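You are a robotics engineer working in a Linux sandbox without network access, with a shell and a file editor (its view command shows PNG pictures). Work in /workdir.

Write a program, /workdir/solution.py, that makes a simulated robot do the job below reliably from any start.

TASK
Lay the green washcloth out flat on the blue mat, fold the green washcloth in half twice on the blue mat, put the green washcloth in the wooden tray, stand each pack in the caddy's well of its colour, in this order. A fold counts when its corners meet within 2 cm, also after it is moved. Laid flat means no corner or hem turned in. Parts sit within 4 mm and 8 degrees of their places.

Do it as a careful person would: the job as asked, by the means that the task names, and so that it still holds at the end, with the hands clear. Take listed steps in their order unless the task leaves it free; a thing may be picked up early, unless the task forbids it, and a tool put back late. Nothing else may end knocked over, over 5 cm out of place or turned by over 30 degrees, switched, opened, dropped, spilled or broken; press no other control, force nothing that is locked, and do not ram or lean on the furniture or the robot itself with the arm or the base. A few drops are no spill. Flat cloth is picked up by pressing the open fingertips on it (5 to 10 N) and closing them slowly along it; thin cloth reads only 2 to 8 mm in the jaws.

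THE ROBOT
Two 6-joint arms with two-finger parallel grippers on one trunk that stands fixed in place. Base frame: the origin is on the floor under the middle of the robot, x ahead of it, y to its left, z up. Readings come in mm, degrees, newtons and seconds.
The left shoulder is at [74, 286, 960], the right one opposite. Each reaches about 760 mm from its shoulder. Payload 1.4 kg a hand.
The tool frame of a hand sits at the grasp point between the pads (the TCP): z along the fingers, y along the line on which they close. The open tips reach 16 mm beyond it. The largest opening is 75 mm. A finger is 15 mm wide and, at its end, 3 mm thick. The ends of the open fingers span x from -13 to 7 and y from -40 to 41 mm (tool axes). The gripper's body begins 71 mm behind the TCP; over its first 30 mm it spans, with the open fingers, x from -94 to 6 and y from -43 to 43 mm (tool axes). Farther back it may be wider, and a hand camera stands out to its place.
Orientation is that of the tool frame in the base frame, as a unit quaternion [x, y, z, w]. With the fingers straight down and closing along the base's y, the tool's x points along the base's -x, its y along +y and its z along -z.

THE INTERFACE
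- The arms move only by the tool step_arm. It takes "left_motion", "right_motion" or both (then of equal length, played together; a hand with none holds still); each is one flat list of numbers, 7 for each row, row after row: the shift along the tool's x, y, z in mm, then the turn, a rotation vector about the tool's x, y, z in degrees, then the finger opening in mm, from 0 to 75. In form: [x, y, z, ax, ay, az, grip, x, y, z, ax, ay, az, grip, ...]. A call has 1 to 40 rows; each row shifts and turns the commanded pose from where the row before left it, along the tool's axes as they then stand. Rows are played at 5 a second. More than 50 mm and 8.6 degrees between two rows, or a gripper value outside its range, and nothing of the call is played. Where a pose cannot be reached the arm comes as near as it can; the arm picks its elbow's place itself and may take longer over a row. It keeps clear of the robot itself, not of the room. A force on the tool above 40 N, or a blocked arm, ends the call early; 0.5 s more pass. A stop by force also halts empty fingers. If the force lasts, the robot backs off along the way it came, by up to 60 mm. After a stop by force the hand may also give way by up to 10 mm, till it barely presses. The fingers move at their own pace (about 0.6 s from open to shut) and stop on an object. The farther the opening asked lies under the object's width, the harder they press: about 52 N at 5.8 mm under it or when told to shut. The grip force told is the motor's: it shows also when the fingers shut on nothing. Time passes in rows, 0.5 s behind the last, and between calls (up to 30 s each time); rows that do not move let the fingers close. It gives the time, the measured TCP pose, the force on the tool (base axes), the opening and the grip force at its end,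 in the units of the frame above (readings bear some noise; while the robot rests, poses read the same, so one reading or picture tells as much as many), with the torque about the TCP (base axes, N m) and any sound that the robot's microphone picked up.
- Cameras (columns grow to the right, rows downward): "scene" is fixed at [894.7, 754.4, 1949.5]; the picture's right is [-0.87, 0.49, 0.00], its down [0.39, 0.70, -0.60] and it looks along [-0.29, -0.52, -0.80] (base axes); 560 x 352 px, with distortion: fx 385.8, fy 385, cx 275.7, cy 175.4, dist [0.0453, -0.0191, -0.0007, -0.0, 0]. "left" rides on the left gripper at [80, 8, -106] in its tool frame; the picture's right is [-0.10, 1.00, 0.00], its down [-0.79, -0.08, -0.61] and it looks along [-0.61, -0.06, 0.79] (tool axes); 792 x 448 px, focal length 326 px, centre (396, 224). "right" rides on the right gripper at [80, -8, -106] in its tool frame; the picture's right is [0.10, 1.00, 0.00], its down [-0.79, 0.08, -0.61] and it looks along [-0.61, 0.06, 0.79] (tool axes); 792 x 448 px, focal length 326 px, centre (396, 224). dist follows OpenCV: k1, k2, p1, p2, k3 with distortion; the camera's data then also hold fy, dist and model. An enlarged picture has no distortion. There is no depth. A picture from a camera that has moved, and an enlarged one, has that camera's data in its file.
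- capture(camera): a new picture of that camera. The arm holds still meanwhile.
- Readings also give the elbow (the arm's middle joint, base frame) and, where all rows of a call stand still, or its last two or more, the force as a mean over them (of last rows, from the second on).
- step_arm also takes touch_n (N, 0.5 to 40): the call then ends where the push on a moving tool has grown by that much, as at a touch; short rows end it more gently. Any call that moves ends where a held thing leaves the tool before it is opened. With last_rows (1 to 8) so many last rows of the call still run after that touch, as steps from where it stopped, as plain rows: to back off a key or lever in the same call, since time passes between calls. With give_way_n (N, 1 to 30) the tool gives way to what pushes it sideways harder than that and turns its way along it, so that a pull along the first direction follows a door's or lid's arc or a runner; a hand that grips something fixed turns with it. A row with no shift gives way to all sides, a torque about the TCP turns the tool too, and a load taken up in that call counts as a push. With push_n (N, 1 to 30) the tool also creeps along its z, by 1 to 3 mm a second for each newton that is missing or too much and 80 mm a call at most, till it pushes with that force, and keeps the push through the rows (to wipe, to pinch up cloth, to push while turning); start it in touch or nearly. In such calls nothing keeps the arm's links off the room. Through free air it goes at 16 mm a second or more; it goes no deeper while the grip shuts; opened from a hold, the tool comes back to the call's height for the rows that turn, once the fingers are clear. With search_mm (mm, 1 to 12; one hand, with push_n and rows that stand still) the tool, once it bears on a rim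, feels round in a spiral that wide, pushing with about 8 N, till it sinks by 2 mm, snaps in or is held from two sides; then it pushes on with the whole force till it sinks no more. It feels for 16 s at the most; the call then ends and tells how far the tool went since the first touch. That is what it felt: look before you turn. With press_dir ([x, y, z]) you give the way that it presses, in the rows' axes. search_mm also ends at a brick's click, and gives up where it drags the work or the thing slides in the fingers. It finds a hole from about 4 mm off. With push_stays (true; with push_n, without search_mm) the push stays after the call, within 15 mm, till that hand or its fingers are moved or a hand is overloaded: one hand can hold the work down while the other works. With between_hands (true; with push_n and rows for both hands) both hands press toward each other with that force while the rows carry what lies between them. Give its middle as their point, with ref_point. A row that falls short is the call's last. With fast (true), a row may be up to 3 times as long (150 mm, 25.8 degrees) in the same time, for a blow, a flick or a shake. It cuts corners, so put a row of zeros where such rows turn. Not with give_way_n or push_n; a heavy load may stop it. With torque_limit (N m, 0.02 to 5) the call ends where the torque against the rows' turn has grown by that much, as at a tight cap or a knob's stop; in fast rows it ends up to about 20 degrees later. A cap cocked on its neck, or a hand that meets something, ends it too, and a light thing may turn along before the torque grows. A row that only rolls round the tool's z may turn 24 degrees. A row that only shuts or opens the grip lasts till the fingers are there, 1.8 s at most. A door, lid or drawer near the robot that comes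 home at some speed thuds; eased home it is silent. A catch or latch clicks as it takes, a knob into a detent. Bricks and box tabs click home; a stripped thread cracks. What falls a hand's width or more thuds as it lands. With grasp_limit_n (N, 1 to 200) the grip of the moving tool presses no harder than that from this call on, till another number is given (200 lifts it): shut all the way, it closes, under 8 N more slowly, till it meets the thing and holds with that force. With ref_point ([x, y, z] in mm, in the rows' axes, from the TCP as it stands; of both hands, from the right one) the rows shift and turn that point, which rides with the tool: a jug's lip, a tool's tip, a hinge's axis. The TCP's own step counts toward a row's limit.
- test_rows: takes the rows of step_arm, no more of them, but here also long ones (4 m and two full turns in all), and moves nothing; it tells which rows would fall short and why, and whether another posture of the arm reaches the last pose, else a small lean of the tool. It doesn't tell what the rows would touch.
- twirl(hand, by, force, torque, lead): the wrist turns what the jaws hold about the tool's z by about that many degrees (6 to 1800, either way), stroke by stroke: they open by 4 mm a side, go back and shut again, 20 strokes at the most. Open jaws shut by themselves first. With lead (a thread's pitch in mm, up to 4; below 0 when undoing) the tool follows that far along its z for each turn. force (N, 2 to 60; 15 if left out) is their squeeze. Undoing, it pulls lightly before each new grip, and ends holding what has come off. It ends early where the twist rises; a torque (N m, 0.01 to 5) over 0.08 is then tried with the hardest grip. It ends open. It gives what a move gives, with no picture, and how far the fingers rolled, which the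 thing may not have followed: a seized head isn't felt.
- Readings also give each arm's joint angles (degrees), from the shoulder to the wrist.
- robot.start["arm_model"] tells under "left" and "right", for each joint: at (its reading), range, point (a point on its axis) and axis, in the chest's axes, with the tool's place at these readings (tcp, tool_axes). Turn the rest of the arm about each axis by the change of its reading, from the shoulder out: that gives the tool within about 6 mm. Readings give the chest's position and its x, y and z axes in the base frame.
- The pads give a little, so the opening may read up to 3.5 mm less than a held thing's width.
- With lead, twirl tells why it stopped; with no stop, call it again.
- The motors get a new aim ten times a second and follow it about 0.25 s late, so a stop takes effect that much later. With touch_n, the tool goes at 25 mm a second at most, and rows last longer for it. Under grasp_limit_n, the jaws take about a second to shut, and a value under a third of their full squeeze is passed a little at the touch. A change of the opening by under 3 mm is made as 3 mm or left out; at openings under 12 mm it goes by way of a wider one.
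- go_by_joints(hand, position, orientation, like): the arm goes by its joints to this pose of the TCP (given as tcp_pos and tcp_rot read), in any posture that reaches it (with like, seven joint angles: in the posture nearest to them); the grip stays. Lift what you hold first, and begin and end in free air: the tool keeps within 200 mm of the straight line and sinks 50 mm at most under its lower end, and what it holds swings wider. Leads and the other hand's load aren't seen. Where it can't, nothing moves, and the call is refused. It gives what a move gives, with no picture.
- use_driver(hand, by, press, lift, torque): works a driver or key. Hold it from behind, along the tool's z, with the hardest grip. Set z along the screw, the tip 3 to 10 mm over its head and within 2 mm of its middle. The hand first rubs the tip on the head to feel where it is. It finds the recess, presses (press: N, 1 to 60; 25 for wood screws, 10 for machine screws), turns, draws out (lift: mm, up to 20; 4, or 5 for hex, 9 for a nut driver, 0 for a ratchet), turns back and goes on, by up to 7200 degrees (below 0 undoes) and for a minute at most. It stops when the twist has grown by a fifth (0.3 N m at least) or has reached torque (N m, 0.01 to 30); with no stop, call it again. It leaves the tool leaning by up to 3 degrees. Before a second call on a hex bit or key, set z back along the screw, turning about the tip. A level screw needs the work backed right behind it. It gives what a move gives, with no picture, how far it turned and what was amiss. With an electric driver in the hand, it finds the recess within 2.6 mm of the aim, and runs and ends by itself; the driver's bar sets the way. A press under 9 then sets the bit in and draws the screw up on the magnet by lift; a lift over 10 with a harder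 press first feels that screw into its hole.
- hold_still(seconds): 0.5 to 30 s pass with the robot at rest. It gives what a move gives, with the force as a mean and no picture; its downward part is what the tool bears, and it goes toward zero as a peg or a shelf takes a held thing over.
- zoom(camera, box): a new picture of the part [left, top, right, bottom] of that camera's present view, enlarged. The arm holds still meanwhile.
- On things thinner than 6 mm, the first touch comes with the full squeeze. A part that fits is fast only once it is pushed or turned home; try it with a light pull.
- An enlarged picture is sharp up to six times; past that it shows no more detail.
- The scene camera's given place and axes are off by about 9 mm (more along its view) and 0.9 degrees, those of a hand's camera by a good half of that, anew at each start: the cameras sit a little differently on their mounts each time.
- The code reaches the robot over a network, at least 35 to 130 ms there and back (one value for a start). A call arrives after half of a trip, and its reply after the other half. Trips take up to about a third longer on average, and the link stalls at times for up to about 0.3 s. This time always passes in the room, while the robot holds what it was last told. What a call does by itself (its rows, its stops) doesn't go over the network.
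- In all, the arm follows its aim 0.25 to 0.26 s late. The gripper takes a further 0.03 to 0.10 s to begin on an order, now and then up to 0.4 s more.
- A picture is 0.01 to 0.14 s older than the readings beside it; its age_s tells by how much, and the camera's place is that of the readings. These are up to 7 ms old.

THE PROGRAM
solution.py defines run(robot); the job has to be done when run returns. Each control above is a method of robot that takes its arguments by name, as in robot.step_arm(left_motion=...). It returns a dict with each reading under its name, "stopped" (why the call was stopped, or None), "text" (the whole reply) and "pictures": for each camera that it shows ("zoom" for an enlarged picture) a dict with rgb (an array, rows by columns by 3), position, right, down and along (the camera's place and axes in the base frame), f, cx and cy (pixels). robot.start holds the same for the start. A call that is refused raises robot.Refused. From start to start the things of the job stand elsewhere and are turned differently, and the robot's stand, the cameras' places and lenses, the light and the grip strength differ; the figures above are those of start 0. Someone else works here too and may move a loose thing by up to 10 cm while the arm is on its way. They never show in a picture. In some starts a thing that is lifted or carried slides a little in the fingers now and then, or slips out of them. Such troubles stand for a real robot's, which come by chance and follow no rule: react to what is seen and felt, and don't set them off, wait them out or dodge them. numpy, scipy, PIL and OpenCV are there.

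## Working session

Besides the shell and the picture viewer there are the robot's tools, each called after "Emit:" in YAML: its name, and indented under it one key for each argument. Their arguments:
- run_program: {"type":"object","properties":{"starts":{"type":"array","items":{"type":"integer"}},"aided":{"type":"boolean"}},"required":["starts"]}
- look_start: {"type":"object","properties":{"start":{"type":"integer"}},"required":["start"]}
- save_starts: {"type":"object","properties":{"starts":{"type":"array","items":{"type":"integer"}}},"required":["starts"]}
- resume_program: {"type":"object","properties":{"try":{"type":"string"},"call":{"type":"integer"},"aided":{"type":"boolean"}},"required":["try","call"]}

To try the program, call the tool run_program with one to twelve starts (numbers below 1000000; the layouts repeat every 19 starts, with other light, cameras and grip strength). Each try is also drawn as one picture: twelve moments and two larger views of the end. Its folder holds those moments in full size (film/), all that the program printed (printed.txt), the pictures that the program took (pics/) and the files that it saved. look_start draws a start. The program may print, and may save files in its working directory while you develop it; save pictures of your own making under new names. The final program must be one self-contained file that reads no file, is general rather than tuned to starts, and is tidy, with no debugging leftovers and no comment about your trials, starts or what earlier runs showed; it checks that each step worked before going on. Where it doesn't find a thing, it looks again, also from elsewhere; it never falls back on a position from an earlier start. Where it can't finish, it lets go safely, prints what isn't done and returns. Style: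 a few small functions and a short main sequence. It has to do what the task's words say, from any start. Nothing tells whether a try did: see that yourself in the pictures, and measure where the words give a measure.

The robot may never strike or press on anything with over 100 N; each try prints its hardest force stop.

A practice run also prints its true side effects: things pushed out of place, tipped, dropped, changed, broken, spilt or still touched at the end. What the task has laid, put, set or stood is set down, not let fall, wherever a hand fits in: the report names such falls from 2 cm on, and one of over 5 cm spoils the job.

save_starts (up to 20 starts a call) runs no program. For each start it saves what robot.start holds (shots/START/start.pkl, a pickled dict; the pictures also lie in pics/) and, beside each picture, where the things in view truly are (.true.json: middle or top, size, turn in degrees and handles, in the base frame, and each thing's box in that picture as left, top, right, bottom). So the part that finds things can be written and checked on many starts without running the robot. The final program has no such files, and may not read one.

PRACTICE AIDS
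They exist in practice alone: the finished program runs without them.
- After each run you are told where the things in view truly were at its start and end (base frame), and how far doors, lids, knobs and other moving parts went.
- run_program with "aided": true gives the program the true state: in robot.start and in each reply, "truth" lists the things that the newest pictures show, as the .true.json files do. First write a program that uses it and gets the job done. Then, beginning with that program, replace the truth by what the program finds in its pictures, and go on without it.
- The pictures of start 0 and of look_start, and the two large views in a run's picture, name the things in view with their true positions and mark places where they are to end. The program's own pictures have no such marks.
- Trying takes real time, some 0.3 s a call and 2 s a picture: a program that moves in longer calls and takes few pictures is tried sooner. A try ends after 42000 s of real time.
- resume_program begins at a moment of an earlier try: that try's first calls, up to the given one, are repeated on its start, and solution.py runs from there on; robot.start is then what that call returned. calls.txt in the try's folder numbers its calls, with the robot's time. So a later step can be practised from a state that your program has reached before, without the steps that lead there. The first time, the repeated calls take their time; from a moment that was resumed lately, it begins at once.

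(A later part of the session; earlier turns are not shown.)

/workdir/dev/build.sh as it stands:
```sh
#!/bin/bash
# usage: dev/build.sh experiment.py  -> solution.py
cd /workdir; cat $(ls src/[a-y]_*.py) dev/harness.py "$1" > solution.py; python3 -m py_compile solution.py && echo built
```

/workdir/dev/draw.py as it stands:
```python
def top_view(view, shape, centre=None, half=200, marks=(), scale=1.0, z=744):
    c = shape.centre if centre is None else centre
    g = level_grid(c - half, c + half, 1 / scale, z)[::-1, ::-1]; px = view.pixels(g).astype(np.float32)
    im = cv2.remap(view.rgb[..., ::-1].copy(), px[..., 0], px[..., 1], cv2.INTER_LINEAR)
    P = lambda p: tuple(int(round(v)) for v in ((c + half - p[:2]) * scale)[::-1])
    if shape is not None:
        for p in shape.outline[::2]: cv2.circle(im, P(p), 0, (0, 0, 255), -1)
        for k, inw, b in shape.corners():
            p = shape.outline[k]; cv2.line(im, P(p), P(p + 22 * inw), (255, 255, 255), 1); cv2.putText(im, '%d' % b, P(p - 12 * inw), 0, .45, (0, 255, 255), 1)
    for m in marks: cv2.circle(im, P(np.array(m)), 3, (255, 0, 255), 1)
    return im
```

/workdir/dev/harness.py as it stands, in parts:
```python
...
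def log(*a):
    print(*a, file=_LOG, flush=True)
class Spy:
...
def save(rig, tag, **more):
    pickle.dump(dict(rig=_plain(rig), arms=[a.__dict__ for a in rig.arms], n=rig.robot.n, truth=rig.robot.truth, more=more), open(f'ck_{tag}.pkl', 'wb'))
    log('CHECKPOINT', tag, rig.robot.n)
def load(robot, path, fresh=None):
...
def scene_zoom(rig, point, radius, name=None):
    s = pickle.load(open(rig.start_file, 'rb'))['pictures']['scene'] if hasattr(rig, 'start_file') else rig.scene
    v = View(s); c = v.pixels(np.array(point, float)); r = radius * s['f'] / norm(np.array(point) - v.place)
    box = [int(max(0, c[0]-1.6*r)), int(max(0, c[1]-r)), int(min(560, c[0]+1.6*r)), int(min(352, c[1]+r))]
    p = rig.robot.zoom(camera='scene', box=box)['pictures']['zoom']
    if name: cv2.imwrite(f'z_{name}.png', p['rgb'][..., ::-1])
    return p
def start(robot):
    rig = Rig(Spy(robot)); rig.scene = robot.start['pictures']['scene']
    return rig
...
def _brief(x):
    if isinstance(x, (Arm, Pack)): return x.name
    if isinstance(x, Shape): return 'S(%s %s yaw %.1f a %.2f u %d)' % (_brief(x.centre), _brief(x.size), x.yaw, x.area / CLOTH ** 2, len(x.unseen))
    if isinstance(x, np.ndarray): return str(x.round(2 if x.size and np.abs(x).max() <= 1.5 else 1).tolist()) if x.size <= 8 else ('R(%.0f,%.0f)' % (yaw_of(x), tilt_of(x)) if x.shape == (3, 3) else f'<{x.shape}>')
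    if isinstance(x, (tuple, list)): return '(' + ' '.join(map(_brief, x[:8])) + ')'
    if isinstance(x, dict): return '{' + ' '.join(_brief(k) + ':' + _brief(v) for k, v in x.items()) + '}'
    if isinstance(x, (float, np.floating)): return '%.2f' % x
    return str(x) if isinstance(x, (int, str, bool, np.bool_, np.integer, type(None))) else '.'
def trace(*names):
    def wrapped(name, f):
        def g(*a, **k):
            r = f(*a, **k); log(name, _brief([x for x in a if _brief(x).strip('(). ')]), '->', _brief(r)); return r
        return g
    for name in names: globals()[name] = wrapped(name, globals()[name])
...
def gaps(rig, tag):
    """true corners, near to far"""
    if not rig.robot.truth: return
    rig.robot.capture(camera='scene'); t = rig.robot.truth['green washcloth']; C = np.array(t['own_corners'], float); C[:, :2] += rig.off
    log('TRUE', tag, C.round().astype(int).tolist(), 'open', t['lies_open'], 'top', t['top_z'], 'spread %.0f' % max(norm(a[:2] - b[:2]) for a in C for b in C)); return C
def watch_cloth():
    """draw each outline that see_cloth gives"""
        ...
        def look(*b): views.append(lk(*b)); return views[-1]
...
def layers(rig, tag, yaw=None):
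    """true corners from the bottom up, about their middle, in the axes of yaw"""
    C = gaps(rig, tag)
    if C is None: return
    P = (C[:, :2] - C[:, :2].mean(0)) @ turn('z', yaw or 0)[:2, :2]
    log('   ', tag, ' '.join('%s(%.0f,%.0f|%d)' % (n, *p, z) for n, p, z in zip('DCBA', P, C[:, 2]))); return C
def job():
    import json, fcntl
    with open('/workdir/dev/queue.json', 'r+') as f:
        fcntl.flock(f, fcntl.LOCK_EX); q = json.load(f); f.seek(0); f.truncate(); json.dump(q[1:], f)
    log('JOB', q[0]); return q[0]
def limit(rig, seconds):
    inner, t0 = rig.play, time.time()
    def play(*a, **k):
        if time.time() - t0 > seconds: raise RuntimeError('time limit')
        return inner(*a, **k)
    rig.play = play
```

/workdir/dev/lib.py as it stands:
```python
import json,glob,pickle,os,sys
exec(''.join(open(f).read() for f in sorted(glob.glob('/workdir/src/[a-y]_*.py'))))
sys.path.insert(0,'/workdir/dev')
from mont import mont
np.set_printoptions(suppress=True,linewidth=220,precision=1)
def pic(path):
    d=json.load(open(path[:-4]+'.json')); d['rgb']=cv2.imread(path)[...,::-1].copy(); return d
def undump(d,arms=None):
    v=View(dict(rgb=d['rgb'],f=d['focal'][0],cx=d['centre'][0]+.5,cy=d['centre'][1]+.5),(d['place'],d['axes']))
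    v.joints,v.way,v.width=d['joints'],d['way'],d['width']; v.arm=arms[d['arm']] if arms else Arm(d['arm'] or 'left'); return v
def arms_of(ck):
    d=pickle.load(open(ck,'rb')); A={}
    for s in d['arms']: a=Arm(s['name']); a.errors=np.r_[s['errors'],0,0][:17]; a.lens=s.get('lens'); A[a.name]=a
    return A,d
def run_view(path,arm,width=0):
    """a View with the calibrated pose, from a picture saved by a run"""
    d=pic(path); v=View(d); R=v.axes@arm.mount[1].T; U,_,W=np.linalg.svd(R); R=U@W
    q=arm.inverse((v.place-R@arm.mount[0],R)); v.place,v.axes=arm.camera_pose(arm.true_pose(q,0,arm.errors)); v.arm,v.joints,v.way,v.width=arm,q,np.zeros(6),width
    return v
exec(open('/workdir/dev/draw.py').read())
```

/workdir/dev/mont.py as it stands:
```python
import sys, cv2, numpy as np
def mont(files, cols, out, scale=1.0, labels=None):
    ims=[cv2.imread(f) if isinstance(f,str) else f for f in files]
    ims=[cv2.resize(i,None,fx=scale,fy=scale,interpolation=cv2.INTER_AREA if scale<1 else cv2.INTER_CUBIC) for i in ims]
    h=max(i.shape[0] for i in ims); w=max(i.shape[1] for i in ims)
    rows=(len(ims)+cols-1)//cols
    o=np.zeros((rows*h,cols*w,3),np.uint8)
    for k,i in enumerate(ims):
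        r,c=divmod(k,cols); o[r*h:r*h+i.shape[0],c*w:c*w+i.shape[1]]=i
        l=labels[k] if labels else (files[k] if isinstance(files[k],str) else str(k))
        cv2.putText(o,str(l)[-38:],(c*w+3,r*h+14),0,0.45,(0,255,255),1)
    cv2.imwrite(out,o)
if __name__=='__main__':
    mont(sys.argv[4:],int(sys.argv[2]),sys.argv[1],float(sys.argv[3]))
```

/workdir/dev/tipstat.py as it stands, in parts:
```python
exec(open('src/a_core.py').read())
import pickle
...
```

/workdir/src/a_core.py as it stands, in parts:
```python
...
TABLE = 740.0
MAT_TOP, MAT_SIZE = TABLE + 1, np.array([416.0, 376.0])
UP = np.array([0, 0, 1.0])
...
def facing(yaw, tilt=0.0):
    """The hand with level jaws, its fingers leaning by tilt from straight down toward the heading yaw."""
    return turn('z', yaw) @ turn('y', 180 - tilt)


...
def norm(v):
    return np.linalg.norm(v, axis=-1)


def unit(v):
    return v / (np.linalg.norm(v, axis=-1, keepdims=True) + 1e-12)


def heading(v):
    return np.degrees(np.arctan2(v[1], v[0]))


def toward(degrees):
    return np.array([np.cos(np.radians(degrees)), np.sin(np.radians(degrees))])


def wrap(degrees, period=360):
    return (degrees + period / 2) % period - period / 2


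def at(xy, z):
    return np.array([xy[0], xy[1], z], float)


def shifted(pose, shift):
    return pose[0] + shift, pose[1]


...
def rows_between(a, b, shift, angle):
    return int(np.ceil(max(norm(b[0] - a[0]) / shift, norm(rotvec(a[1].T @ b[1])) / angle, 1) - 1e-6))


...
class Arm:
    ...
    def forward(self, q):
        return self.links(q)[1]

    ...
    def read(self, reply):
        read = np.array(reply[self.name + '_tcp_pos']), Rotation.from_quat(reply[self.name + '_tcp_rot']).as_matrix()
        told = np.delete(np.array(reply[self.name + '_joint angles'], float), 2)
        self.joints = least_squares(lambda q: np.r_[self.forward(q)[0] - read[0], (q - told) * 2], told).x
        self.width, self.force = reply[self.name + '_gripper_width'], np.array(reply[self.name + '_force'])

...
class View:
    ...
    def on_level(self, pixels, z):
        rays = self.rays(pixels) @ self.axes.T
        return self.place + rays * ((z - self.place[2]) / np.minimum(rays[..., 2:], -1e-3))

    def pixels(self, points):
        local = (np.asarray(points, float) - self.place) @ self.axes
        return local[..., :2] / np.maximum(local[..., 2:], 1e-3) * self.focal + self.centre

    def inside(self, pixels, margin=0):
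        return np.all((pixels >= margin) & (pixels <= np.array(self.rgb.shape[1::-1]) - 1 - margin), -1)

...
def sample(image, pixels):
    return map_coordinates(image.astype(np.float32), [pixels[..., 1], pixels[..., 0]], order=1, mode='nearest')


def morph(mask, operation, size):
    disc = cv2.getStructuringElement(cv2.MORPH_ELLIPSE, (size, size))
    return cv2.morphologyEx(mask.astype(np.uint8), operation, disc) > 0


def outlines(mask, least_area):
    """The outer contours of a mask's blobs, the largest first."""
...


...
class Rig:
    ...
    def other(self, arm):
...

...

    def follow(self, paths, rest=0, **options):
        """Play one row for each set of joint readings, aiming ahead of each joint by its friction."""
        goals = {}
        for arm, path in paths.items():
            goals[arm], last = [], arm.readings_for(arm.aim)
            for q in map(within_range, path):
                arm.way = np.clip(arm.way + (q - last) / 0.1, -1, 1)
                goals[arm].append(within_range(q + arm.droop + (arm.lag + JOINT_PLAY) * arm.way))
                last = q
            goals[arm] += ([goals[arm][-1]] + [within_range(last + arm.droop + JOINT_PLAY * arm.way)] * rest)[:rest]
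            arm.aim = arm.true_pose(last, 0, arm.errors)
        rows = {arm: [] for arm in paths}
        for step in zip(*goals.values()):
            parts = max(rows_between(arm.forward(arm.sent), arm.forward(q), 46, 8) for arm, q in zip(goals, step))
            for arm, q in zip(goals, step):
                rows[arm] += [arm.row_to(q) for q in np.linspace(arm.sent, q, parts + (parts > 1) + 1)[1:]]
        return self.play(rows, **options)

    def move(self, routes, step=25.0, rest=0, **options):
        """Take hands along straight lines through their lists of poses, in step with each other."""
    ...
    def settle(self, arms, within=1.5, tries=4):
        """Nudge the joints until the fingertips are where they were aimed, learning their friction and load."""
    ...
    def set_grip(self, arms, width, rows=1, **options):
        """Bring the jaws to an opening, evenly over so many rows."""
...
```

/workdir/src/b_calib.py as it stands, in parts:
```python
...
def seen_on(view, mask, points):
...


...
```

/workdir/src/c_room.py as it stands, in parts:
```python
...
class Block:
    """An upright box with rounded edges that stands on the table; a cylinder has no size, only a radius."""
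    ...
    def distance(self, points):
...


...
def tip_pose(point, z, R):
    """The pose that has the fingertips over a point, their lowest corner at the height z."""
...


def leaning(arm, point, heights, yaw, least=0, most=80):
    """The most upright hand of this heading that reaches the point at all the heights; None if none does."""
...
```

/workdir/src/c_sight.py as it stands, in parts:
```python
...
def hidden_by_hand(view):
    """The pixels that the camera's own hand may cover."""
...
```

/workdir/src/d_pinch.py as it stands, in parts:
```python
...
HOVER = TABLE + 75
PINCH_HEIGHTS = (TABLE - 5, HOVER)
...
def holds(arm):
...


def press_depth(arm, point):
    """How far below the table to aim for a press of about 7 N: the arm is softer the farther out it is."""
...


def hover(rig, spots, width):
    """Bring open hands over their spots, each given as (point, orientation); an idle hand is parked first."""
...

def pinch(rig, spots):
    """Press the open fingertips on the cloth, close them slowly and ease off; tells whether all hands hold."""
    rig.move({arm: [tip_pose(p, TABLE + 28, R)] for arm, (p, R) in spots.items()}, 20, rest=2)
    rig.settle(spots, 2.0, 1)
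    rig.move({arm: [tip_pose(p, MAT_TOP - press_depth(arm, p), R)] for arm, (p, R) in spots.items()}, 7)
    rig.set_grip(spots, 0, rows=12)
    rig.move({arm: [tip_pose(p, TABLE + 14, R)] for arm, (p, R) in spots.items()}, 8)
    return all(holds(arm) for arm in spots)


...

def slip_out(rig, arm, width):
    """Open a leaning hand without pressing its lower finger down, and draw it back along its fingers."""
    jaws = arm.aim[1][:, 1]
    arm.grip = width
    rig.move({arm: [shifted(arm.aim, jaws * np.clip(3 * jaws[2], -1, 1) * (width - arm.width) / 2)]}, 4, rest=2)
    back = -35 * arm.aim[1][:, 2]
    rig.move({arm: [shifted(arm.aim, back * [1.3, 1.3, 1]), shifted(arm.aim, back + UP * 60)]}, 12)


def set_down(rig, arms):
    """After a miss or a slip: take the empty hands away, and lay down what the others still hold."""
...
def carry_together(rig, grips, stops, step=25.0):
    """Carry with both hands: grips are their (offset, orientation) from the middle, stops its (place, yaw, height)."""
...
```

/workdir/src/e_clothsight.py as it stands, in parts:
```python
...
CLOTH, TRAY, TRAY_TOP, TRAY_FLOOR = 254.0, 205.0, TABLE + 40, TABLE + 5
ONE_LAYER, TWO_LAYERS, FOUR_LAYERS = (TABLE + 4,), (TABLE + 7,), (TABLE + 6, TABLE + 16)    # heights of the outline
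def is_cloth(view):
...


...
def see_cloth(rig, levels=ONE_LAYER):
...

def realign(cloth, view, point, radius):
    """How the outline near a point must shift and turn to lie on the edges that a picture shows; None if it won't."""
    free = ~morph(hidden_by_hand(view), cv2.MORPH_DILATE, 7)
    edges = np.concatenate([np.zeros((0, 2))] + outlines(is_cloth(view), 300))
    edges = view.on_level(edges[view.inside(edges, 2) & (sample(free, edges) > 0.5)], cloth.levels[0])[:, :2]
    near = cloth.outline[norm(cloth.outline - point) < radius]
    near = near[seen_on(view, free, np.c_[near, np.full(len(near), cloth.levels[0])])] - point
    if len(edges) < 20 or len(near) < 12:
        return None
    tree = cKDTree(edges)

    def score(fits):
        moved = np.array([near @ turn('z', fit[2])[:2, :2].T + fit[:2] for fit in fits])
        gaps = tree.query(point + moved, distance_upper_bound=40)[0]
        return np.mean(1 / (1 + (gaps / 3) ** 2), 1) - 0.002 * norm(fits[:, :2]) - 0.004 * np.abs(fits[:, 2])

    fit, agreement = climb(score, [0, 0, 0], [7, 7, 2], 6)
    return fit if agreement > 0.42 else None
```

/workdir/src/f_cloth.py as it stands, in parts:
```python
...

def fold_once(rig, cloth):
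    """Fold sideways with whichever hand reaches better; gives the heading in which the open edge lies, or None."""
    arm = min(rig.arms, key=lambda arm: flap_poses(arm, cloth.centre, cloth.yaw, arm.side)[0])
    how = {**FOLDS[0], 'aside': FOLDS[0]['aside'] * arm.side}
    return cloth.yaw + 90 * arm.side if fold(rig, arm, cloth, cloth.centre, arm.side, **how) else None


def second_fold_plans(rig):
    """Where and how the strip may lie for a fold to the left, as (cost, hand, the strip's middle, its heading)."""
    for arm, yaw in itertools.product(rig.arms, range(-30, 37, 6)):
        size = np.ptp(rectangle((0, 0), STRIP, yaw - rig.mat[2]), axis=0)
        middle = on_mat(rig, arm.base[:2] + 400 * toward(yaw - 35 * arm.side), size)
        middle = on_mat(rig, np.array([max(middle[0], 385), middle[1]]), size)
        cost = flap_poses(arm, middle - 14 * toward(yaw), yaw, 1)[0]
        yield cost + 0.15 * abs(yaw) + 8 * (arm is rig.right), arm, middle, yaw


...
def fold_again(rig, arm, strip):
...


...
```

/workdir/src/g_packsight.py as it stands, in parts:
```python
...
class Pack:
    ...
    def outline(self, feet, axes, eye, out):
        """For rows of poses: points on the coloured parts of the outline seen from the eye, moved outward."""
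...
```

View /tmp/m.png

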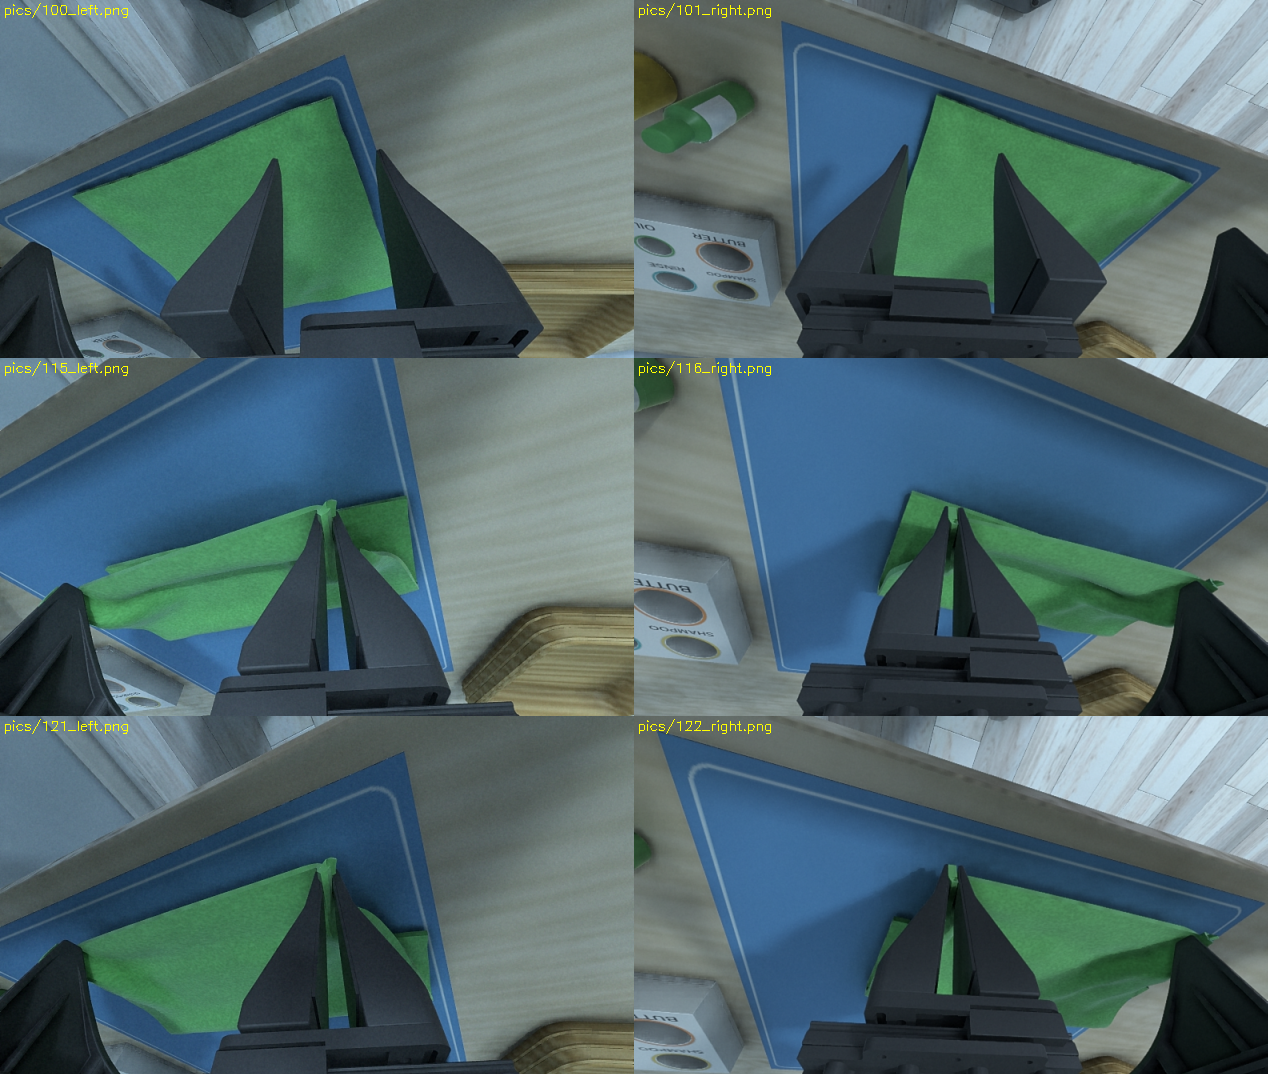

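```bash
cd /workdir; grep -h "held thing left" runs/0*/log.txt | cut -c1-520 | tail -5; grep -c "held thing left" runs/02*/log.txt; grep -n "set_grip\|rig.follow\|\.move(" src/h_packs.py src/b_calib.py | cut -c1-170
```

```text
  #80 t=156.2 rt=15.6 step_arm 13  l:[415.6, 103.7, 760.3] F[0.1, 0.2, 1.6] w10.5 r:[416.2, -106.4, 764.8] F[-0.5, 0.6, 3.1] w4.2 stopped in row 11 (right hand): the held thing left the tool; the commanded pose is now the measured one
  #147 t=308.6 rt=11.2 step_arm 13  l:[414.4, 58.0, 764.6] F[-1.0, 0.2, 2.5] w10.8 stopped in row 10 (left hand): the held thing left the tool; the commanded pose is now the measured one
  #277 t=654.7 rt=24.9 step_arm 13  l:[411.2, 116.2, 760.7] F[-0.4, 0.2, 2.8] w9.8 r:[425.8, -95.5, 764.7] F[0.4, 0.0, 2.3] w12.6 stopped in row 11 (right hand): the held thing left the tool; the commanded pose is now the measured one
  #317 t=739.6 rt=24.5 step_arm 13  r:[312.0, 146.4, 770.1] F[0.2, 0.3, 1.6] w11.2 stopped in row 9 (right hand): the held thing left the tool; the commanded pose is now the measured one
  #84 t=157.3 rt=20.7 step_arm 13  l:[301.9, 98.1, 761.5] F[-0.4, -0.8, 1.4] w11.2 r:[284.9, -90.5, 760.8] F[0.0, 0.2, 0.5] w11.5 stopped in row 9 (left hand): the held thing left the tool; the commanded pose is now the measured one
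runs/020_start0/log.txt:1
runs/020_start3/log.txt:0
runs/021_start0/log.txt:0
runs/021_start3/log.txt:0
runs/022_start1/log.txt:0
runs/022_start12/log.txt:0
runs/022_start6/log.txt:2
runs/022_start9/log.txt:1
runs/023_start9/log.txt:0
runs/024_start9/log.txt:4
runs/025_start12/log.txt:0
runs/025_start16/log.txt:0
runs/026_start12/log.txt:4
runs/027_start12/log.txt:0
runs/028_start12/log.txt:1
src/h_packs.py:136:                    and rig.move({arm: [lifted(arm, grasp, grasp[0][2] + 35), grasp]}, 10, rest=2)):
src/h_packs.py:137:                rig.move({arm: [lifted(arm, arm.aim, PACKS_TOP + 50)]}, 15)
src/h_packs.py:140:            rig.move({arm: [grasp]}, rest=2)
src/h_packs.py:142:    rig.set_grip([arm], 0, rows=4, grasp_limit_n=PACK_GRIP)
src/h_packs.py:211:        rig.move({arm: [upright_at(at(pack.well + off, z), hold, R)]}, step, rest=2)
src/h_packs.py:237:    rig.move({arm: [lifted(arm, shifted(arm.aim, UP), high)]}, 18)
src/h_packs.py:253:            rig.move({arm: [lifted(arm, release, release[0][2] + 15), shifted(release, -UP)]}, 10, rest=2)
src/h_packs.py:256:        rig.set_grip([arm], width, rows=3, grasp_limit_n=200)
src/h_packs.py:257:        rig.move({arm: [lifted(arm, arm.aim, arm.aim[0][2] + 25), lifted(arm, shifted(arm.aim, UP * 26), PACKS_TOP + 50)]}, 15)
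src/b_calib.py:156:        rig.set_grip([arm], 0)
src/b_calib.py:172:        rig.move({arm: [shifted(arm.aim, UP * max(0, 920 - arm.aim[0][2]))]}, 36)
```

```bash
cd /workdir && python - <<'E'
import re
p='src/a_core.py'; s=open(p).read()
s=s.replace('''    def follow(self, paths, rest=0, **options):
        """Play one row for each set of joint readings, aiming ahead of each joint by its friction."""''','''    def follow(self, paths, rest=0, grip=None, **options):
        """Play one row for each set of joint readings, aiming ahead of each joint by its friction.

        Given a grip, the jaws go evenly to that opening on the way.
        """''')
s=s.replace('''        for step in zip(*goals.values()):
            parts = max(rows_between(arm.forward(arm.sent), arm.forward(q), 46, 8) for arm, q in zip(goals, step))
            for arm, q in zip(goals, step):
''','''        for done, step in enumerate(zip(*goals.values())):
            parts = max(rows_between(arm.forward(arm.sent), arm.forward(q), 46, 8) for arm, q in zip(goals, step))
            for arm, q in zip(goals, step):
                if grip is not None:
                    arm.grip = grip + (arm.grip - grip) * (1 - 1 / max(1, len(paths[arm]) - done))
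''')
open(p,'w').write(s)

p='src/d_pinch.py'; s=open(p).read()
a=s.index('def pinch('); b=s.index('def slip_out(')
s=s[:a]+'''def work_jaws(rig, arms, width, rows, still=None):
    """Open or shut the jaws slowly; given a point, the finger nearer to it stays in its place."""
    if still is None:
        return rig.set_grip(arms, width, rows)
    ends = {}
    for arm in arms:
        jaws = arm.aim[1][:, 1] * np.sign(arm.aim[1][:2, 1] @ (still - arm.tip[:2]))
        ends[arm] = [shifted(arm.aim, jaws * (arm.width - max(width, 5)) / 2)]
    travel = max(norm(end[0] - arm.aim[0]) for arm, (end,) in ends.items())
    return rig.move(ends, travel / rows + 0.01, rest=1, grip=width)


def pinch(rig, spots, still=None):
    """Press the open fingertips on the cloth, close them slowly and ease off; tells whether all hands hold."""
    rig.move({arm: [tip_pose(p, TABLE + 28, R)] for arm, (p, R) in spots.items()}, 20, rest=2)
    rig.settle(spots, 2.0, 1)
    rig.move({arm: [tip_pose(p, MAT_TOP - press_depth(arm, p), R)] for arm, (p, R) in spots.items()}, 7)
    if not work_jaws(rig, spots, 0, 12, still):
        rig.set_grip(spots, 0, rows=2)
    rig.move({arm: [tip_pose(arm.tip, TABLE + 14, R)] for arm, (_, R) in spots.items()}, 8)
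    return all(holds(arm) for arm in spots)


def let_go(rig, arms, width=30.0, still=None):
    work_jaws(rig, arms, width, 4, still)
    rig.move({arm: [shifted(arm.aim, UP * 25), shifted(arm.aim, UP * max(30, HOVER + 35 - arm.tip[2]))] for arm in arms}, 15)


'''+s[b:]
open(p,'w').write(s)

p='src/e_clothsight.py'; s=open(p).read()
s=s.replace('''def realign(cloth, view, point, radius):
    """How the outline near a point must shift and turn to lie on the edges that a picture shows; None if it won't."""
    free = ~morph(hidden_by_hand(view), cv2.MORPH_DILATE, 7)
    edges = np.concatenate([np.zeros((0, 2))] + outlines(is_cloth(view), 300))
    edges = view.on_level(edges[view.inside(edges, 2) & (sample(free, edges) > 0.5)], cloth.levels[0])[:, :2]
    near = cloth.outline[norm(cloth.outline - point) < radius]
    near = near[seen_on(view, free, np.c_[near, np.full(len(near), cloth.levels[0])])] - point
''','''def cloth_edges(view, z):
    """Where a picture's green edges lie if they are at the height z, and which of its pixels are free of the hand."""
    free = ~morph(hidden_by_hand(view), cv2.MORPH_DILATE, 7)
    edges = np.concatenate([np.zeros((0, 2))] + outlines(is_cloth(view), 300))
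    return view.on_level(edges[view.inside(edges, 2) & (sample(free, edges) > 0.5)], z)[:, :2], free


def free_corner(rig, view, outward):
    """The tip of the square corner that sticks out farthest in a heading on the mat; None if there is no such corner."""
    edges, _ = cloth_edges(view, ONE_LAYER[0])
    edges = edges[Block(rig.mat, 0, MAT_SIZE, rig.mat[2]).distance(np.c_[edges, np.zeros(len(edges))]) < 12]
    if len(edges) < 50:
        return None
    tip = edges[(edges @ toward(outward)).argmax()]
    flanks = edges[np.abs(norm(edges - tip) - 22) < 3] - tip
    sides = wrap(heading(flanks.T) - outward + 180)
    if not (sides > 0).any() or not (sides < 0).any() or not 72 < sides.max() - sides.min() < 108:
        return None
    return tip


def realign(cloth, view, point, radius):
    """How the outline near a point must shift and turn to lie on the edges that a picture shows; None if it won't."""
    edges, free = cloth_edges(view, cloth.levels[0])
    near = cloth.outline[norm(cloth.outline - point) < radius]
    near = near[seen_on(view, free, np.c_[near, np.full(len(near), cloth.levels[0])])] - point
''')
open(p,'w').write(s)
E
cat > dev/t_f1.py <<'E'
exec(open('/workdir/dev/lib.py').read())
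A,d=arms_of('/workdir/runs/028_start12/ck_fold1.pkl')
class R: mat=d['rig']['mat']
for v,o in zip(pickle.load(open('/workdir/runs/028_start12/v_land.pkl','rb')),(135,-135)):
    print(free_corner(R,undump(v,A),o))
for p,a,o in (('100_left','left',135),('101_right','right',-135),('121_left','left',135),('122_right','right',-135)):
    print(p,free_corner(R,run_view('/workdir/runs/028_start12/pics/%s.png'%p,A[a],50 if p<'11' else 5),o))
E
python dev/t_f1.py
```

```text
[387.4 132.5]
None
100_left [295.1 118.2]
101_right [ 285.8 -127.7]
121_left None
122_right None
```

```bash
cd /workdir && cat > dev/t_f1.py <<'E'
exec(open('/workdir/dev/lib.py').read())
A,d=arms_of('/workdir/runs/028_start12/ck_fold1.pkl')
class R: mat=d['rig']['mat']
ims=[]
for v,o in zip(pickle.load(open('/workdir/runs/028_start12/v_land.pkl','rb')),(135,-135)):
    v=undump(v,A); e,free=cloth_edges(v,744); tip=e[(e@toward(o)).argmax()]; print(tip)
    im=v.rgb[...,::-1].copy(); im[~free]//=2
    for p in v.pixels(np.c_[e,np.full(len(e),744)]).round().astype(int): im[p[1],p[0]]=(0,0,255)
    ims.append(im)
cv2.imwrite('/tmp/m.png',np.vstack(ims))
E
python dev/t_f1.py
```

```text
[387.4 132.5]
[ 326.3 -265.2]
```

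View /tmp/m.png

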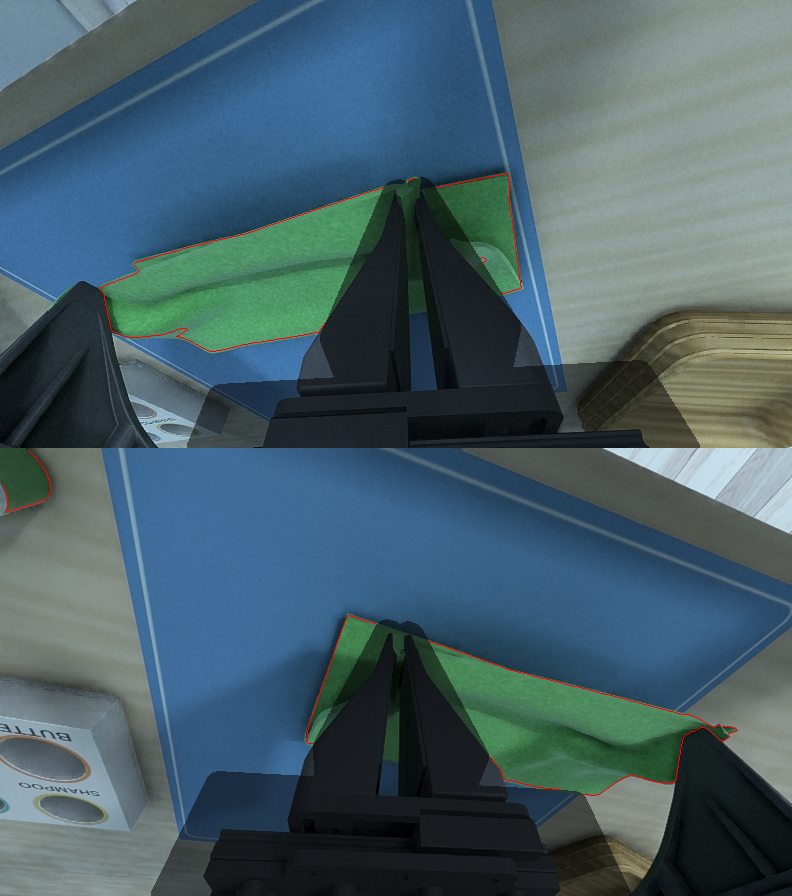

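```bash
cd /workdir && python - <<'E'
p='src/e_clothsight.py'; s=open(p).read()
s=s.replace("np.abs(norm(edges - tip) - 22) < 3","np.abs(norm(edges - tip) - 15) < 3")
open(p,'w').write(s)
p='src/f_cloth.py'; s=open(p).read()
a=s.index('def fold_once('); b=s.index('def second_fold_plans(')
s=s[:a]+'''SKEW = [8.0, 0.5]


def fold_once(rig, cloth):
    """Hang the cloth up by its near corners, lay its free half away from the robot and bring them back onto the free hem."""
    yaw, spots, inset = cloth.yaw, {}, 15.0
    for arm, corner in zip(rig.arms, cloth.box[[3, 0]]):
        point = corner + inset * toward(yaw) - 10 * arm.side * toward(yaw + 90)
        spots[arm] = point, leaning(arm, point, PINCH_HEIGHTS, yaw - 10 * arm.side)
    hover(rig, spots, 48)
    for arm, (point, R) in spots.items():
        corner = free_corner(rig, rig.look(arm), yaw + 135 * arm.side)
        if corner is None:
            return set_down(rig, rig.arms)
        spots[arm] = corner + inset * toward(yaw) - 10 * arm.side * toward(yaw + 90), R
    if not pinch(rig, spots, cloth.centre):
        return set_down(rig, rig.arms)
    left, right = (arm.tip[:2] for arm in rig.arms)
    grips = {arm: (np.array([0, arm.side * norm(left - right) / 2]), facing(-10 * arm.side)) for arm in rig.arms}
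    hem = (left + right) / 2

    def carry(*stops, step=25.0):
        return carry_together(rig, grips, [(hem + out * toward(yaw), yaw, TABLE + up) for out, up in stops], step)

    if not carry((5, 120), (-25, 270), (-20, 240), (30, 195), (95, 135), (110, 100)):
        return set_down(rig, rig.arms)
    seen = 0
    for _ in range(4):
        left, right = (free_corner(rig, rig.look(arm), yaw + 135 * arm.side) for arm in rig.arms)
        if left is not None and right is not None and abs(norm(left - right) - CLOTH) < 12:
            hem, yaw, seen = (left + right) / 2, heading(left - right) - 90, seen + 1
            if seen == 2:
                break
        if not carry((45, 55)):
            return set_down(rig, rig.arms)
    hem, yaw = hem + SKEW[0] * toward(yaw + 90), yaw - SKEW[1] * np.degrees(SKEW[0] / 127)
    carry((inset + 10, 30), (inset, 14), step=12)
    rig.settle(rig.arms, 1.5, 1)
    let_go(rig, rig.arms, 40, hem)
    return seen == 2


'''+s[b:]
open(p,'w').write(s)
E
cat >> dev/harness.py <<'E'
def resume(robot, *paths):
    """the checkpoint whose joints match the start"""
    import glob, re
    def miss(path):
        d = pickle.load(open(path, 'rb'))
        return sum(norm(a['joints'] - np.delete(np.array(robot.start[a['name'] + '_joint angles'], float), 2)) for a in d['arms'])
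    path = min((f for p in paths for f in glob.glob('/workdir/runs/' + p)), key=miss); log('RESUME', path, miss(path))
    rig, more = load(robot, path)
    rig.scene = pickle.load(open('/workdir/shots/%s/start.pkl' % re.search(r'start(\d+)', path)[1], 'rb'))['pictures']['scene']
    return rig, more
E
cat > dev/e21.py <<'E'
watch_cloth(); trace('pinch','realign','free_corner','fold_once','fold_again')
def run(robot):
    rig,_=resume(robot,'025_*/ck_laid.pkl'); L,R=rig.arms; limit(rig,900)
    global let_go
    lg=let_go
    def let_go(*a,**k):
        gaps(rig,'held'); log('tips',L.tip,R.tip,'aims',L.aim[0],R.aim[0]); lg(*a,**k)
    try:
        cloth=see_cloth(rig)
        fold_once(rig,cloth); strip=see_cloth(rig,TWO_LAYERS); layers(rig,'fold1',strip.yaw); save(rig,'fold1')
        fold_again(rig,L,strip); pad=see_cloth(rig,FOUR_LAYERS); layers(rig,'fold2',pad.yaw); save(rig,'fold2')
    except Exception:
        log(traceback.format_exc()); print('EXC')
E
dev/build.sh dev/e21.py
```

```text
built
```

Emit:
resume_program:
  try: "runs/025_start12"
  call: 72
  aided: true

```text
start 12: the program ran to its end; ended at 224 s after 53 calls; force stops 0; side effects: none; picture: runs/029_start12/film.png
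truly, at the start (base frame, mm): green washcloth middle [384.0, 308.0, 757.0], its own corners [[472.0, 336.0, 752.0], [465.0, 249.0, 743.0], [446.0, 216.0, 756.0], [267.0, 372.0, 749.0]], 40% lying open; blue mat top [478.0, -50.0, 741.0], turned -90.0 degrees; towel basket top [685.0, 274.0, 745.0], turned -113.0 degrees; baby shampoo bottle middle [338.0, -337.0, 795.0], turned -120.0 degrees; hair rinse bottle middle [298.0, -413.0, 790.0], turned 119.0 degrees; curl spray can middle [398.0, -412.0, 792.0], turned -117.0 degrees; hair butter jar middle [367.0, -525.0, 767.0], turned 151.0 degrees; scalp oil bottle middle [333.0, -276.0, 775.0], turned 106.0 degrees; hair foam bottle middle [527.0, -518.0, 782.0], turned 109.0 degrees; white hair wash caddy middle [538.0, -360.0, 755.0], turned -90.0 degrees
truly, at the end (base frame, mm): green washcloth middle [394.0, 53.0, 754.0], its own corners [[353.0, 124.0, 757.0], [342.0, 122.0, 744.0], [327.0, 110.0, 762.0], [333.0, 114.0, 759.0]], 28% lying open; blue mat top [478.0, -50.0, 741.0], turned -90.0 degrees; towel basket top [685.0, 274.0, 745.0], turned -113.0 degrees; baby shampoo bottle middle [338.0, -337.0, 795.0], turned -120.0 degrees; hair rinse bottle middle [298.0, -413.0, 790.0], turned 119.0 degrees; curl spray can middle [398.0, -412.0, 792.0], turned -117.0 degrees; hair butter jar middle [367.0, -525.0, 767.0], turned 151.0 degrees; scalp oil bottle middle [333.0, -276.0, 775.0], turned 106.0 degrees; hair foam bottle middle [527.0, -518.0, 782.0], turned 109.0 degrees; white hair wash caddy middle [538.0, -360.0, 755.0], turned -90.0 degrees; wooden tray middle [685.0, 274.0, 760.0], turned -113.0 degrees
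```

Emit:
resume_program:
  try: "runs/025_start16"
  call: 87
  aided: true

```text
start 16: the program ran to its end; ended at 261 s after 51 calls; force stops 0; side effects: none; picture: runs/030_start16/film.png
truly, at the start (base frame, mm): green washcloth middle [380.0, 353.0, 755.0], its own corners [[462.0, 366.0, 768.0], [461.0, 292.0, 743.0], [399.0, 230.0, 744.0], [268.0, 425.0, 744.0]], 46% lying open; blue mat top [478.0, 0.0, 741.0], turned -90.0 degrees; towel basket top [656.0, 335.0, 745.0], turned -91.0 degrees; baby shampoo bottle middle [414.0, -330.0, 795.0], turned 126.0 degrees; hair rinse bottle middle [488.0, -473.0, 790.0], turned -93.0 degrees; curl spray can middle [316.0, -247.0, 792.0], turned 177.0 degrees; hair butter jar middle [385.0, -432.0, 767.0], turned 98.0 degrees; scalp oil bottle middle [385.0, -230.0, 775.0], turned -68.0 degrees; hair foam bottle middle [333.0, -312.0, 782.0], turned 85.0 degrees; white hair wash caddy middle [538.0, -310.0, 755.0], turned -90.0 degrees
truly, at the end (base frame, mm): green washcloth middle [408.0, 70.0, 754.0], its own corners [[355.0, 138.0, 749.0], [347.0, 136.0, 744.0], [348.0, 123.0, 767.0], [348.0, 129.0, 757.0]], 26% lying open; blue mat top [478.0, 0.0, 741.0], turned -90.0 degrees; towel basket top [656.0, 335.0, 745.0], turned -91.0 degrees; baby shampoo bottle middle [414.0, -330.0, 795.0], turned 126.0 degrees; hair rinse bottle middle [488.0, -473.0, 790.0], turned -93.0 degrees; curl spray can middle [316.0, -247.0, 792.0], turned 177.0 degrees; hair butter jar middle [385.0, -432.0, 767.0], turned 98.0 degrees; scalp oil bottle middle [385.0, -230.0, 775.0], turned -68.0 degrees; hair foam bottle middle [333.0, -312.0, 782.0], turned 85.0 degrees; white hair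 wash caddy middle [538.0, -310.0, 755.0], turned -90.0 degrees
```

```bash
cd /workdir; for r in runs/029* runs/030*; do echo $r; grep -v "^  #" $r/log.txt | cut -c1-200; done
```

```text
runs/029_start12
RESUME /workdir/runs/025_start12/ck_laid.pkl 0.09951583671083324
SEE 1 S([415.1, -7.8] [263.2, 255.4] yaw -2.2 a 1.00 u 0) views 2 lack 8.1 fill 0.958 [[289, 122], [543, 114], [537, -144], [282, -130]] [747.0, 746.0, 744.0, 744.0] 0.98 spread 364
free_corner (132.77) -> [295.4, 119.1]
free_corner (-137.23) -> [285.1, -127.2]
pinch ({left:([310.0, 108.5] R(-12,0)) right:([300.4, -117.8] R(8,0))} [415.1, -7.8]) -> True
free_corner (132.77) -> None
free_corner (-137.23) -> None
free_corner (132.77) -> [350.8, 132.7]
free_corner (-137.23) -> [323.5, -118.4]
free_corner (128.79) -> [349.7, 135.0]
free_corner (-141.21) -> [323.1, -120.9]
TRUE held [[348, 111, 768], [341, 136, 745], [317, -120, 744], [320, -82, 755]] open 0.51 top 768.0 spread 257
tips [364.6 104.5 752.6] [338.5 -78.  753.5] aims [364.7 104.6 770. ] [339.4 -78.8 769.9]
fold_once (S([415.1, -7.8] [263.2, 255.4] yaw -2.2 a 1.00 u 0)) -> True
SEE 2 S([392.3, 5.4] [132.3, 267.2] yaw -5.3 a 0.51 u 0) views 2 lack 10.3 fill 0.939 [[353, 135], [342, 137], [315, -119], [319, -104]] [761.0, 744.0, 744.0, 750.0] 0.52 spread 257
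TRUE fold1 [[353, 135, 761], [342, 137, 744], [315, -119, 744], [319, -104, 750]] open 0.52 top 762.0 spread 257
    fold1 D(9,124|761) C(-2,125|744) B(-5,-132|744) A(-2,-117|750)
CHECKPOINT fold1 105
realign (S([392.3, 5.4] [132.3, 267.2] yaw -5.3 a 0.51 u 0) [365.7, -106.2] 150) -> [5.0, -2.8, 0.2]
pinch ({left:([370.8, -109.0] R(-5,9))}) -> True
realign (S([392.3, 5.4] [132.3, 267.2] yaw -5.3 a 0.51 u 0) [388.6, 139.9] 150) -> [1.3, -15.8, 0.4]
fold_again (left S([392.3, 5.4] [132.3, 267.2] yaw -5.3 a 0.51 u 0)) -> True
SEE 3 S([393.2, 54.4] [144.3, 133.3] yaw -3.5 a 0.27 u 0) views 3 lack 14.0 fill 0.907 [[353, 124], [342, 122], [327, 110], [333, 114]] [757.0, 744.0, 762.0, 759.0] 0.28 spread 30
TRUE fold2 [[353, 124, 757], [342, 122, 744], [327, 110, 762], [333, 114, 759]] open 0.28 top 783.0 spread 30
    fold2 D(14,7|757) C(3,5|744) B(-11,-8|762) A(-6,-4|759)
CHECKPOINT fold2 125
runs/030_start16
RESUME /workdir/runs/025_start16/ck_laid.pkl 0.14112042163178445
SEE 1 S([418.5, 10.9] [258.4, 257.8] yaw 0.7 a 0.99 u 0) views 2 lack 7.8 fill 0.956 [[292, 137], [546, 142], [551, -117], [295, -111]] [744.0, 745.0, 744.0, 745.0] 0.98 spread 363
free_corner (135.73) -> [288.9, 133.7]
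free_corner (-134.27) -> [296.4, -109.8]
pinch ({left:([304.0, 123.9] R(-9,0)) right:([311.3, -99.6] R(11,0))} [418.5, 10.9]) -> True
free_corner (135.73) -> None
free_corner (-134.27) -> None
free_corner (135.73) -> [344.1, 146.0]
free_corner (-134.27) -> [337.2, -107.6]
free_corner (133.44) -> [342.2, 147.9]
free_corner (-136.56) -> [335.5, -108.9]
TRUE held [[349, 126, 754], [345, 150, 745], [335, -108, 747], [335, -65, 765]] open 0.51 top 769.0 spread 258
tips [356.9 117.2 752.9] [347.7 -63.5 754.1] aims [358.9 116.3 769.9] [348.5 -63.2 769.9]
fold_once (S([418.5, 10.9] [258.4, 257.8] yaw 0.7 a 0.99 u 0)) -> True
SEE 2 S([399.4, 13.9] [131.5, 269.4] yaw -3.4 a 0.51 u 0) views 2 lack 9.7 fill 0.929 [[353, 148], [344, 148], [334, -107], [334, -92]] [751.0, 745.0, 746.0, 753.0] 0.51 spread 256
TRUE fold1 [[353, 148, 751], [344, 148, 745], [334, -107, 746], [334, -92, 753]] open 0.51 top 762.0 spread 256
    fold1 D(4,124|751) C(-5,124|745) B(1,-131|746) A(-0,-116|753)
CHECKPOINT fold1 120
realign (S([399.4, 13.9] [131.5, 269.4] yaw -3.4 a 0.51 u 0) [376.9, -99.6] 150) -> [4.6, 0.0, 1.4]
pinch ({left:([381.5, -99.6] R(-3,6))}) -> True
realign (S([399.4, 13.9] [131.5, 269.4] yaw -3.4 a 0.51 u 0) [391.6, 149.3] 150) -> [-5.0, -7.0, 0.0]
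fold_again (left S([399.4, 13.9] [131.5, 269.4] yaw -3.4 a 0.51 u 0)) -> True
SEE 3 S([393.0, 70.5] [130.0, 130.0] yaw -0.0 a 0.25 u 0) views 2 lack 6.7 fill 0.965 [[346, 140], [338, 138], [339, 125], [339, 131]] [749.0, 744.0, 767.0, 757.0] 0.26 spread 17
TRUE fold2 [[346, 140, 749], [338, 138, 744], [339, 125, 767], [339, 131, 757]] open 0.26 top 782.0 spread 17
    fold2 D(5,7|749) C(-3,4|744) B(-1,-9|767) A(-1,-3|757)
CHECKPOINT fold2 138
```

```bash
cd /workdir
ls runs/029_start12/pics | grep png | tr '\n' ' '; ls runs/030_start16/pics | grep png | tr '\n' ' '; python dev/mont.py /tmp/m.png 4 1 runs/029_start12/t_02.png runs/029_start12/t_03.png runs/030_start16/t_02.png runs/030_start16/t_03.png
```

```text
092_left.png 093_scene.png 095_left.png 097_left.png 099_left.png 100_right.png 109_left.png 110_right.png 112_left.png 113_right.png 115_left.png 116_right.png 119_scene.png 122_scene.png 124_left.png 126_left.png 127_scene.png 129_left.png 138_left.png 142_scene.png 144_left.png 146_left.png 148_left.png 149_scene.png 109_left.png 110_scene.png 112_left.png 114_left.png 116_left.png 117_right.png 126_left.png 127_right.png 129_left.png 130_right.png 132_left.png 133_right.png 136_scene.png 139_scene.png 141_left.png 143_left.png 144_scene.png 146_left.png 154_left.png 158_scene.png 160_left.png 162_left.png 163_scene.png 
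```

View /tmp/m.png

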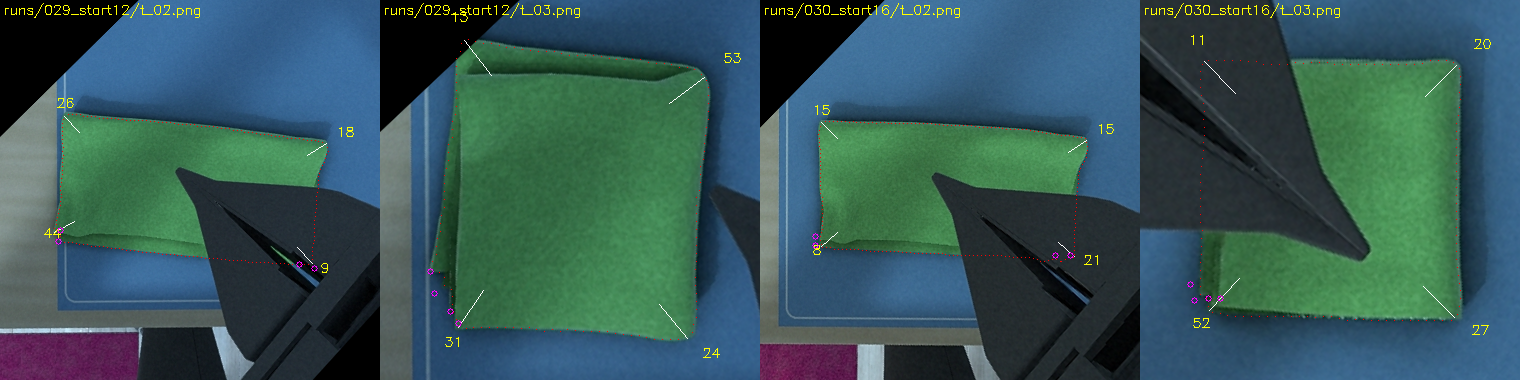

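```bash
cd /workdir; tail -3 runs/030_start16/calls.txt | cut -c1-120; cat > dev/e22.py <<'E'
watch_cloth(); trace('pinch','realign')
def run(robot):
    rig,_=resume(robot,'030_*/ck_fold2.pkl'); L,R=rig.arms; limit(rig,500); J=job()
    try:
        pad=see_cloth(rig,FOUR_LAYERS); layers(rig,'before',0)
        arm=rig.arms[J.get('arm',0)]; corner=pad.box[J['corner']]; inward=unit(pad.centre-corner); point=corner+J['inset']*inward
        Rg=leaning(arm,point,PINCH_HEIGHTS,heading(inward)+J.get('flip',0)); log('R',_brief(Rg))
        hover(rig,{arm:(point,Rg)},J['open']); pinch(rig,{arm:(point,Rg)}); log('width',arm.width); scene_zoom(rig,at(pad.centre,780),110,'a')
        rig.move({arm:[tip_pose(point+inward*o,TABLE+u,Rg) for o,u in ((0,50),(70,200))]},15); scene_zoom(rig,at(pad.centre,850),130,'b'); layers(rig,'hang',0)
        rig.move({arm:[tip_pose(point+inward*o,TABLE+u,Rg) for o,u in ((140,185),(140,160),(100,115),(40,45),(0,J.get('z',12)))]},15,rest=1); scene_zoom(rig,at(pad.centre,780),110,'c'); layers(rig,'laid',0)
        let_go(rig,[arm],J.get('wide',60)); pad=see_cloth(rig,FOUR_LAYERS); layers(rig,'after',0); scene_zoom(rig,at(pad.centre,780),110,'d')
    except Exception:
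        log(traceback.format_exc()); print('EXC')
E
dev/build.sh dev/e22.py; echo '[{"corner":3,"inset":22,"open":72},{"corner":2,"inset":22,"open":72,"flip":180},{"corner":0,"inset":22,"open":72,"arm":1}]' > dev/queue.json
```

```text
136 260.6 s step_arm
137 260.8 s capture
138 260.9 s capture
built
```

Emit:
resume_program:
  try: "runs/030_start16"
  call: 138
  aided: true

```text
start 16: the program ran to its end; ended at 328 s after 28 calls; force stops 0; side effects: none; picture: runs/031_start16/film.png
truly, at the start (base frame, mm): green washcloth middle [380.0, 353.0, 755.0], its own corners [[462.0, 366.0, 768.0], [461.0, 292.0, 743.0], [399.0, 230.0, 744.0], [268.0, 425.0, 744.0]], 46% lying open; blue mat top [478.0, 0.0, 741.0], turned -90.0 degrees; towel basket top [656.0, 335.0, 745.0], turned -91.0 degrees; baby shampoo bottle middle [414.0, -330.0, 795.0], turned 126.0 degrees; hair rinse bottle middle [488.0, -473.0, 790.0], turned -93.0 degrees; curl spray can middle [316.0, -247.0, 792.0], turned 177.0 degrees; hair butter jar middle [385.0, -432.0, 767.0], turned 98.0 degrees; scalp oil bottle middle [385.0, -230.0, 775.0], turned -68.0 degrees; hair foam bottle middle [333.0, -312.0, 782.0], turned 85.0 degrees; white hair wash caddy middle [538.0, -310.0, 755.0], turned -90.0 degrees
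truly, at the end (base frame, mm): green washcloth middle [406.0, 69.0, 756.0], its own corners [[349.0, 130.0, 750.0], [346.0, 136.0, 744.0], [339.0, 116.0, 767.0], [340.0, 120.0, 760.0]], 26% lying open; blue mat top [478.0, 0.0, 741.0], turned -90.0 degrees; towel basket top [656.0, 335.0, 745.0], turned -91.0 degrees; baby shampoo bottle middle [414.0, -330.0, 795.0], turned 126.0 degrees; hair rinse bottle middle [488.0, -473.0, 790.0], turned -93.0 degrees; curl spray can middle [316.0, -247.0, 792.0], turned 177.0 degrees; hair butter jar middle [385.0, -432.0, 767.0], turned 98.0 degrees; scalp oil bottle middle [385.0, -230.0, 775.0], turned -68.0 degrees; hair foam bottle middle [333.0, -312.0, 782.0], turned 85.0 degrees; white hair wash caddy middle [538.0, -310.0, 755.0], turned -90.0 degrees; wooden tray middle [656.0, 335.0, 760.0], turned -91.0 degrees
```

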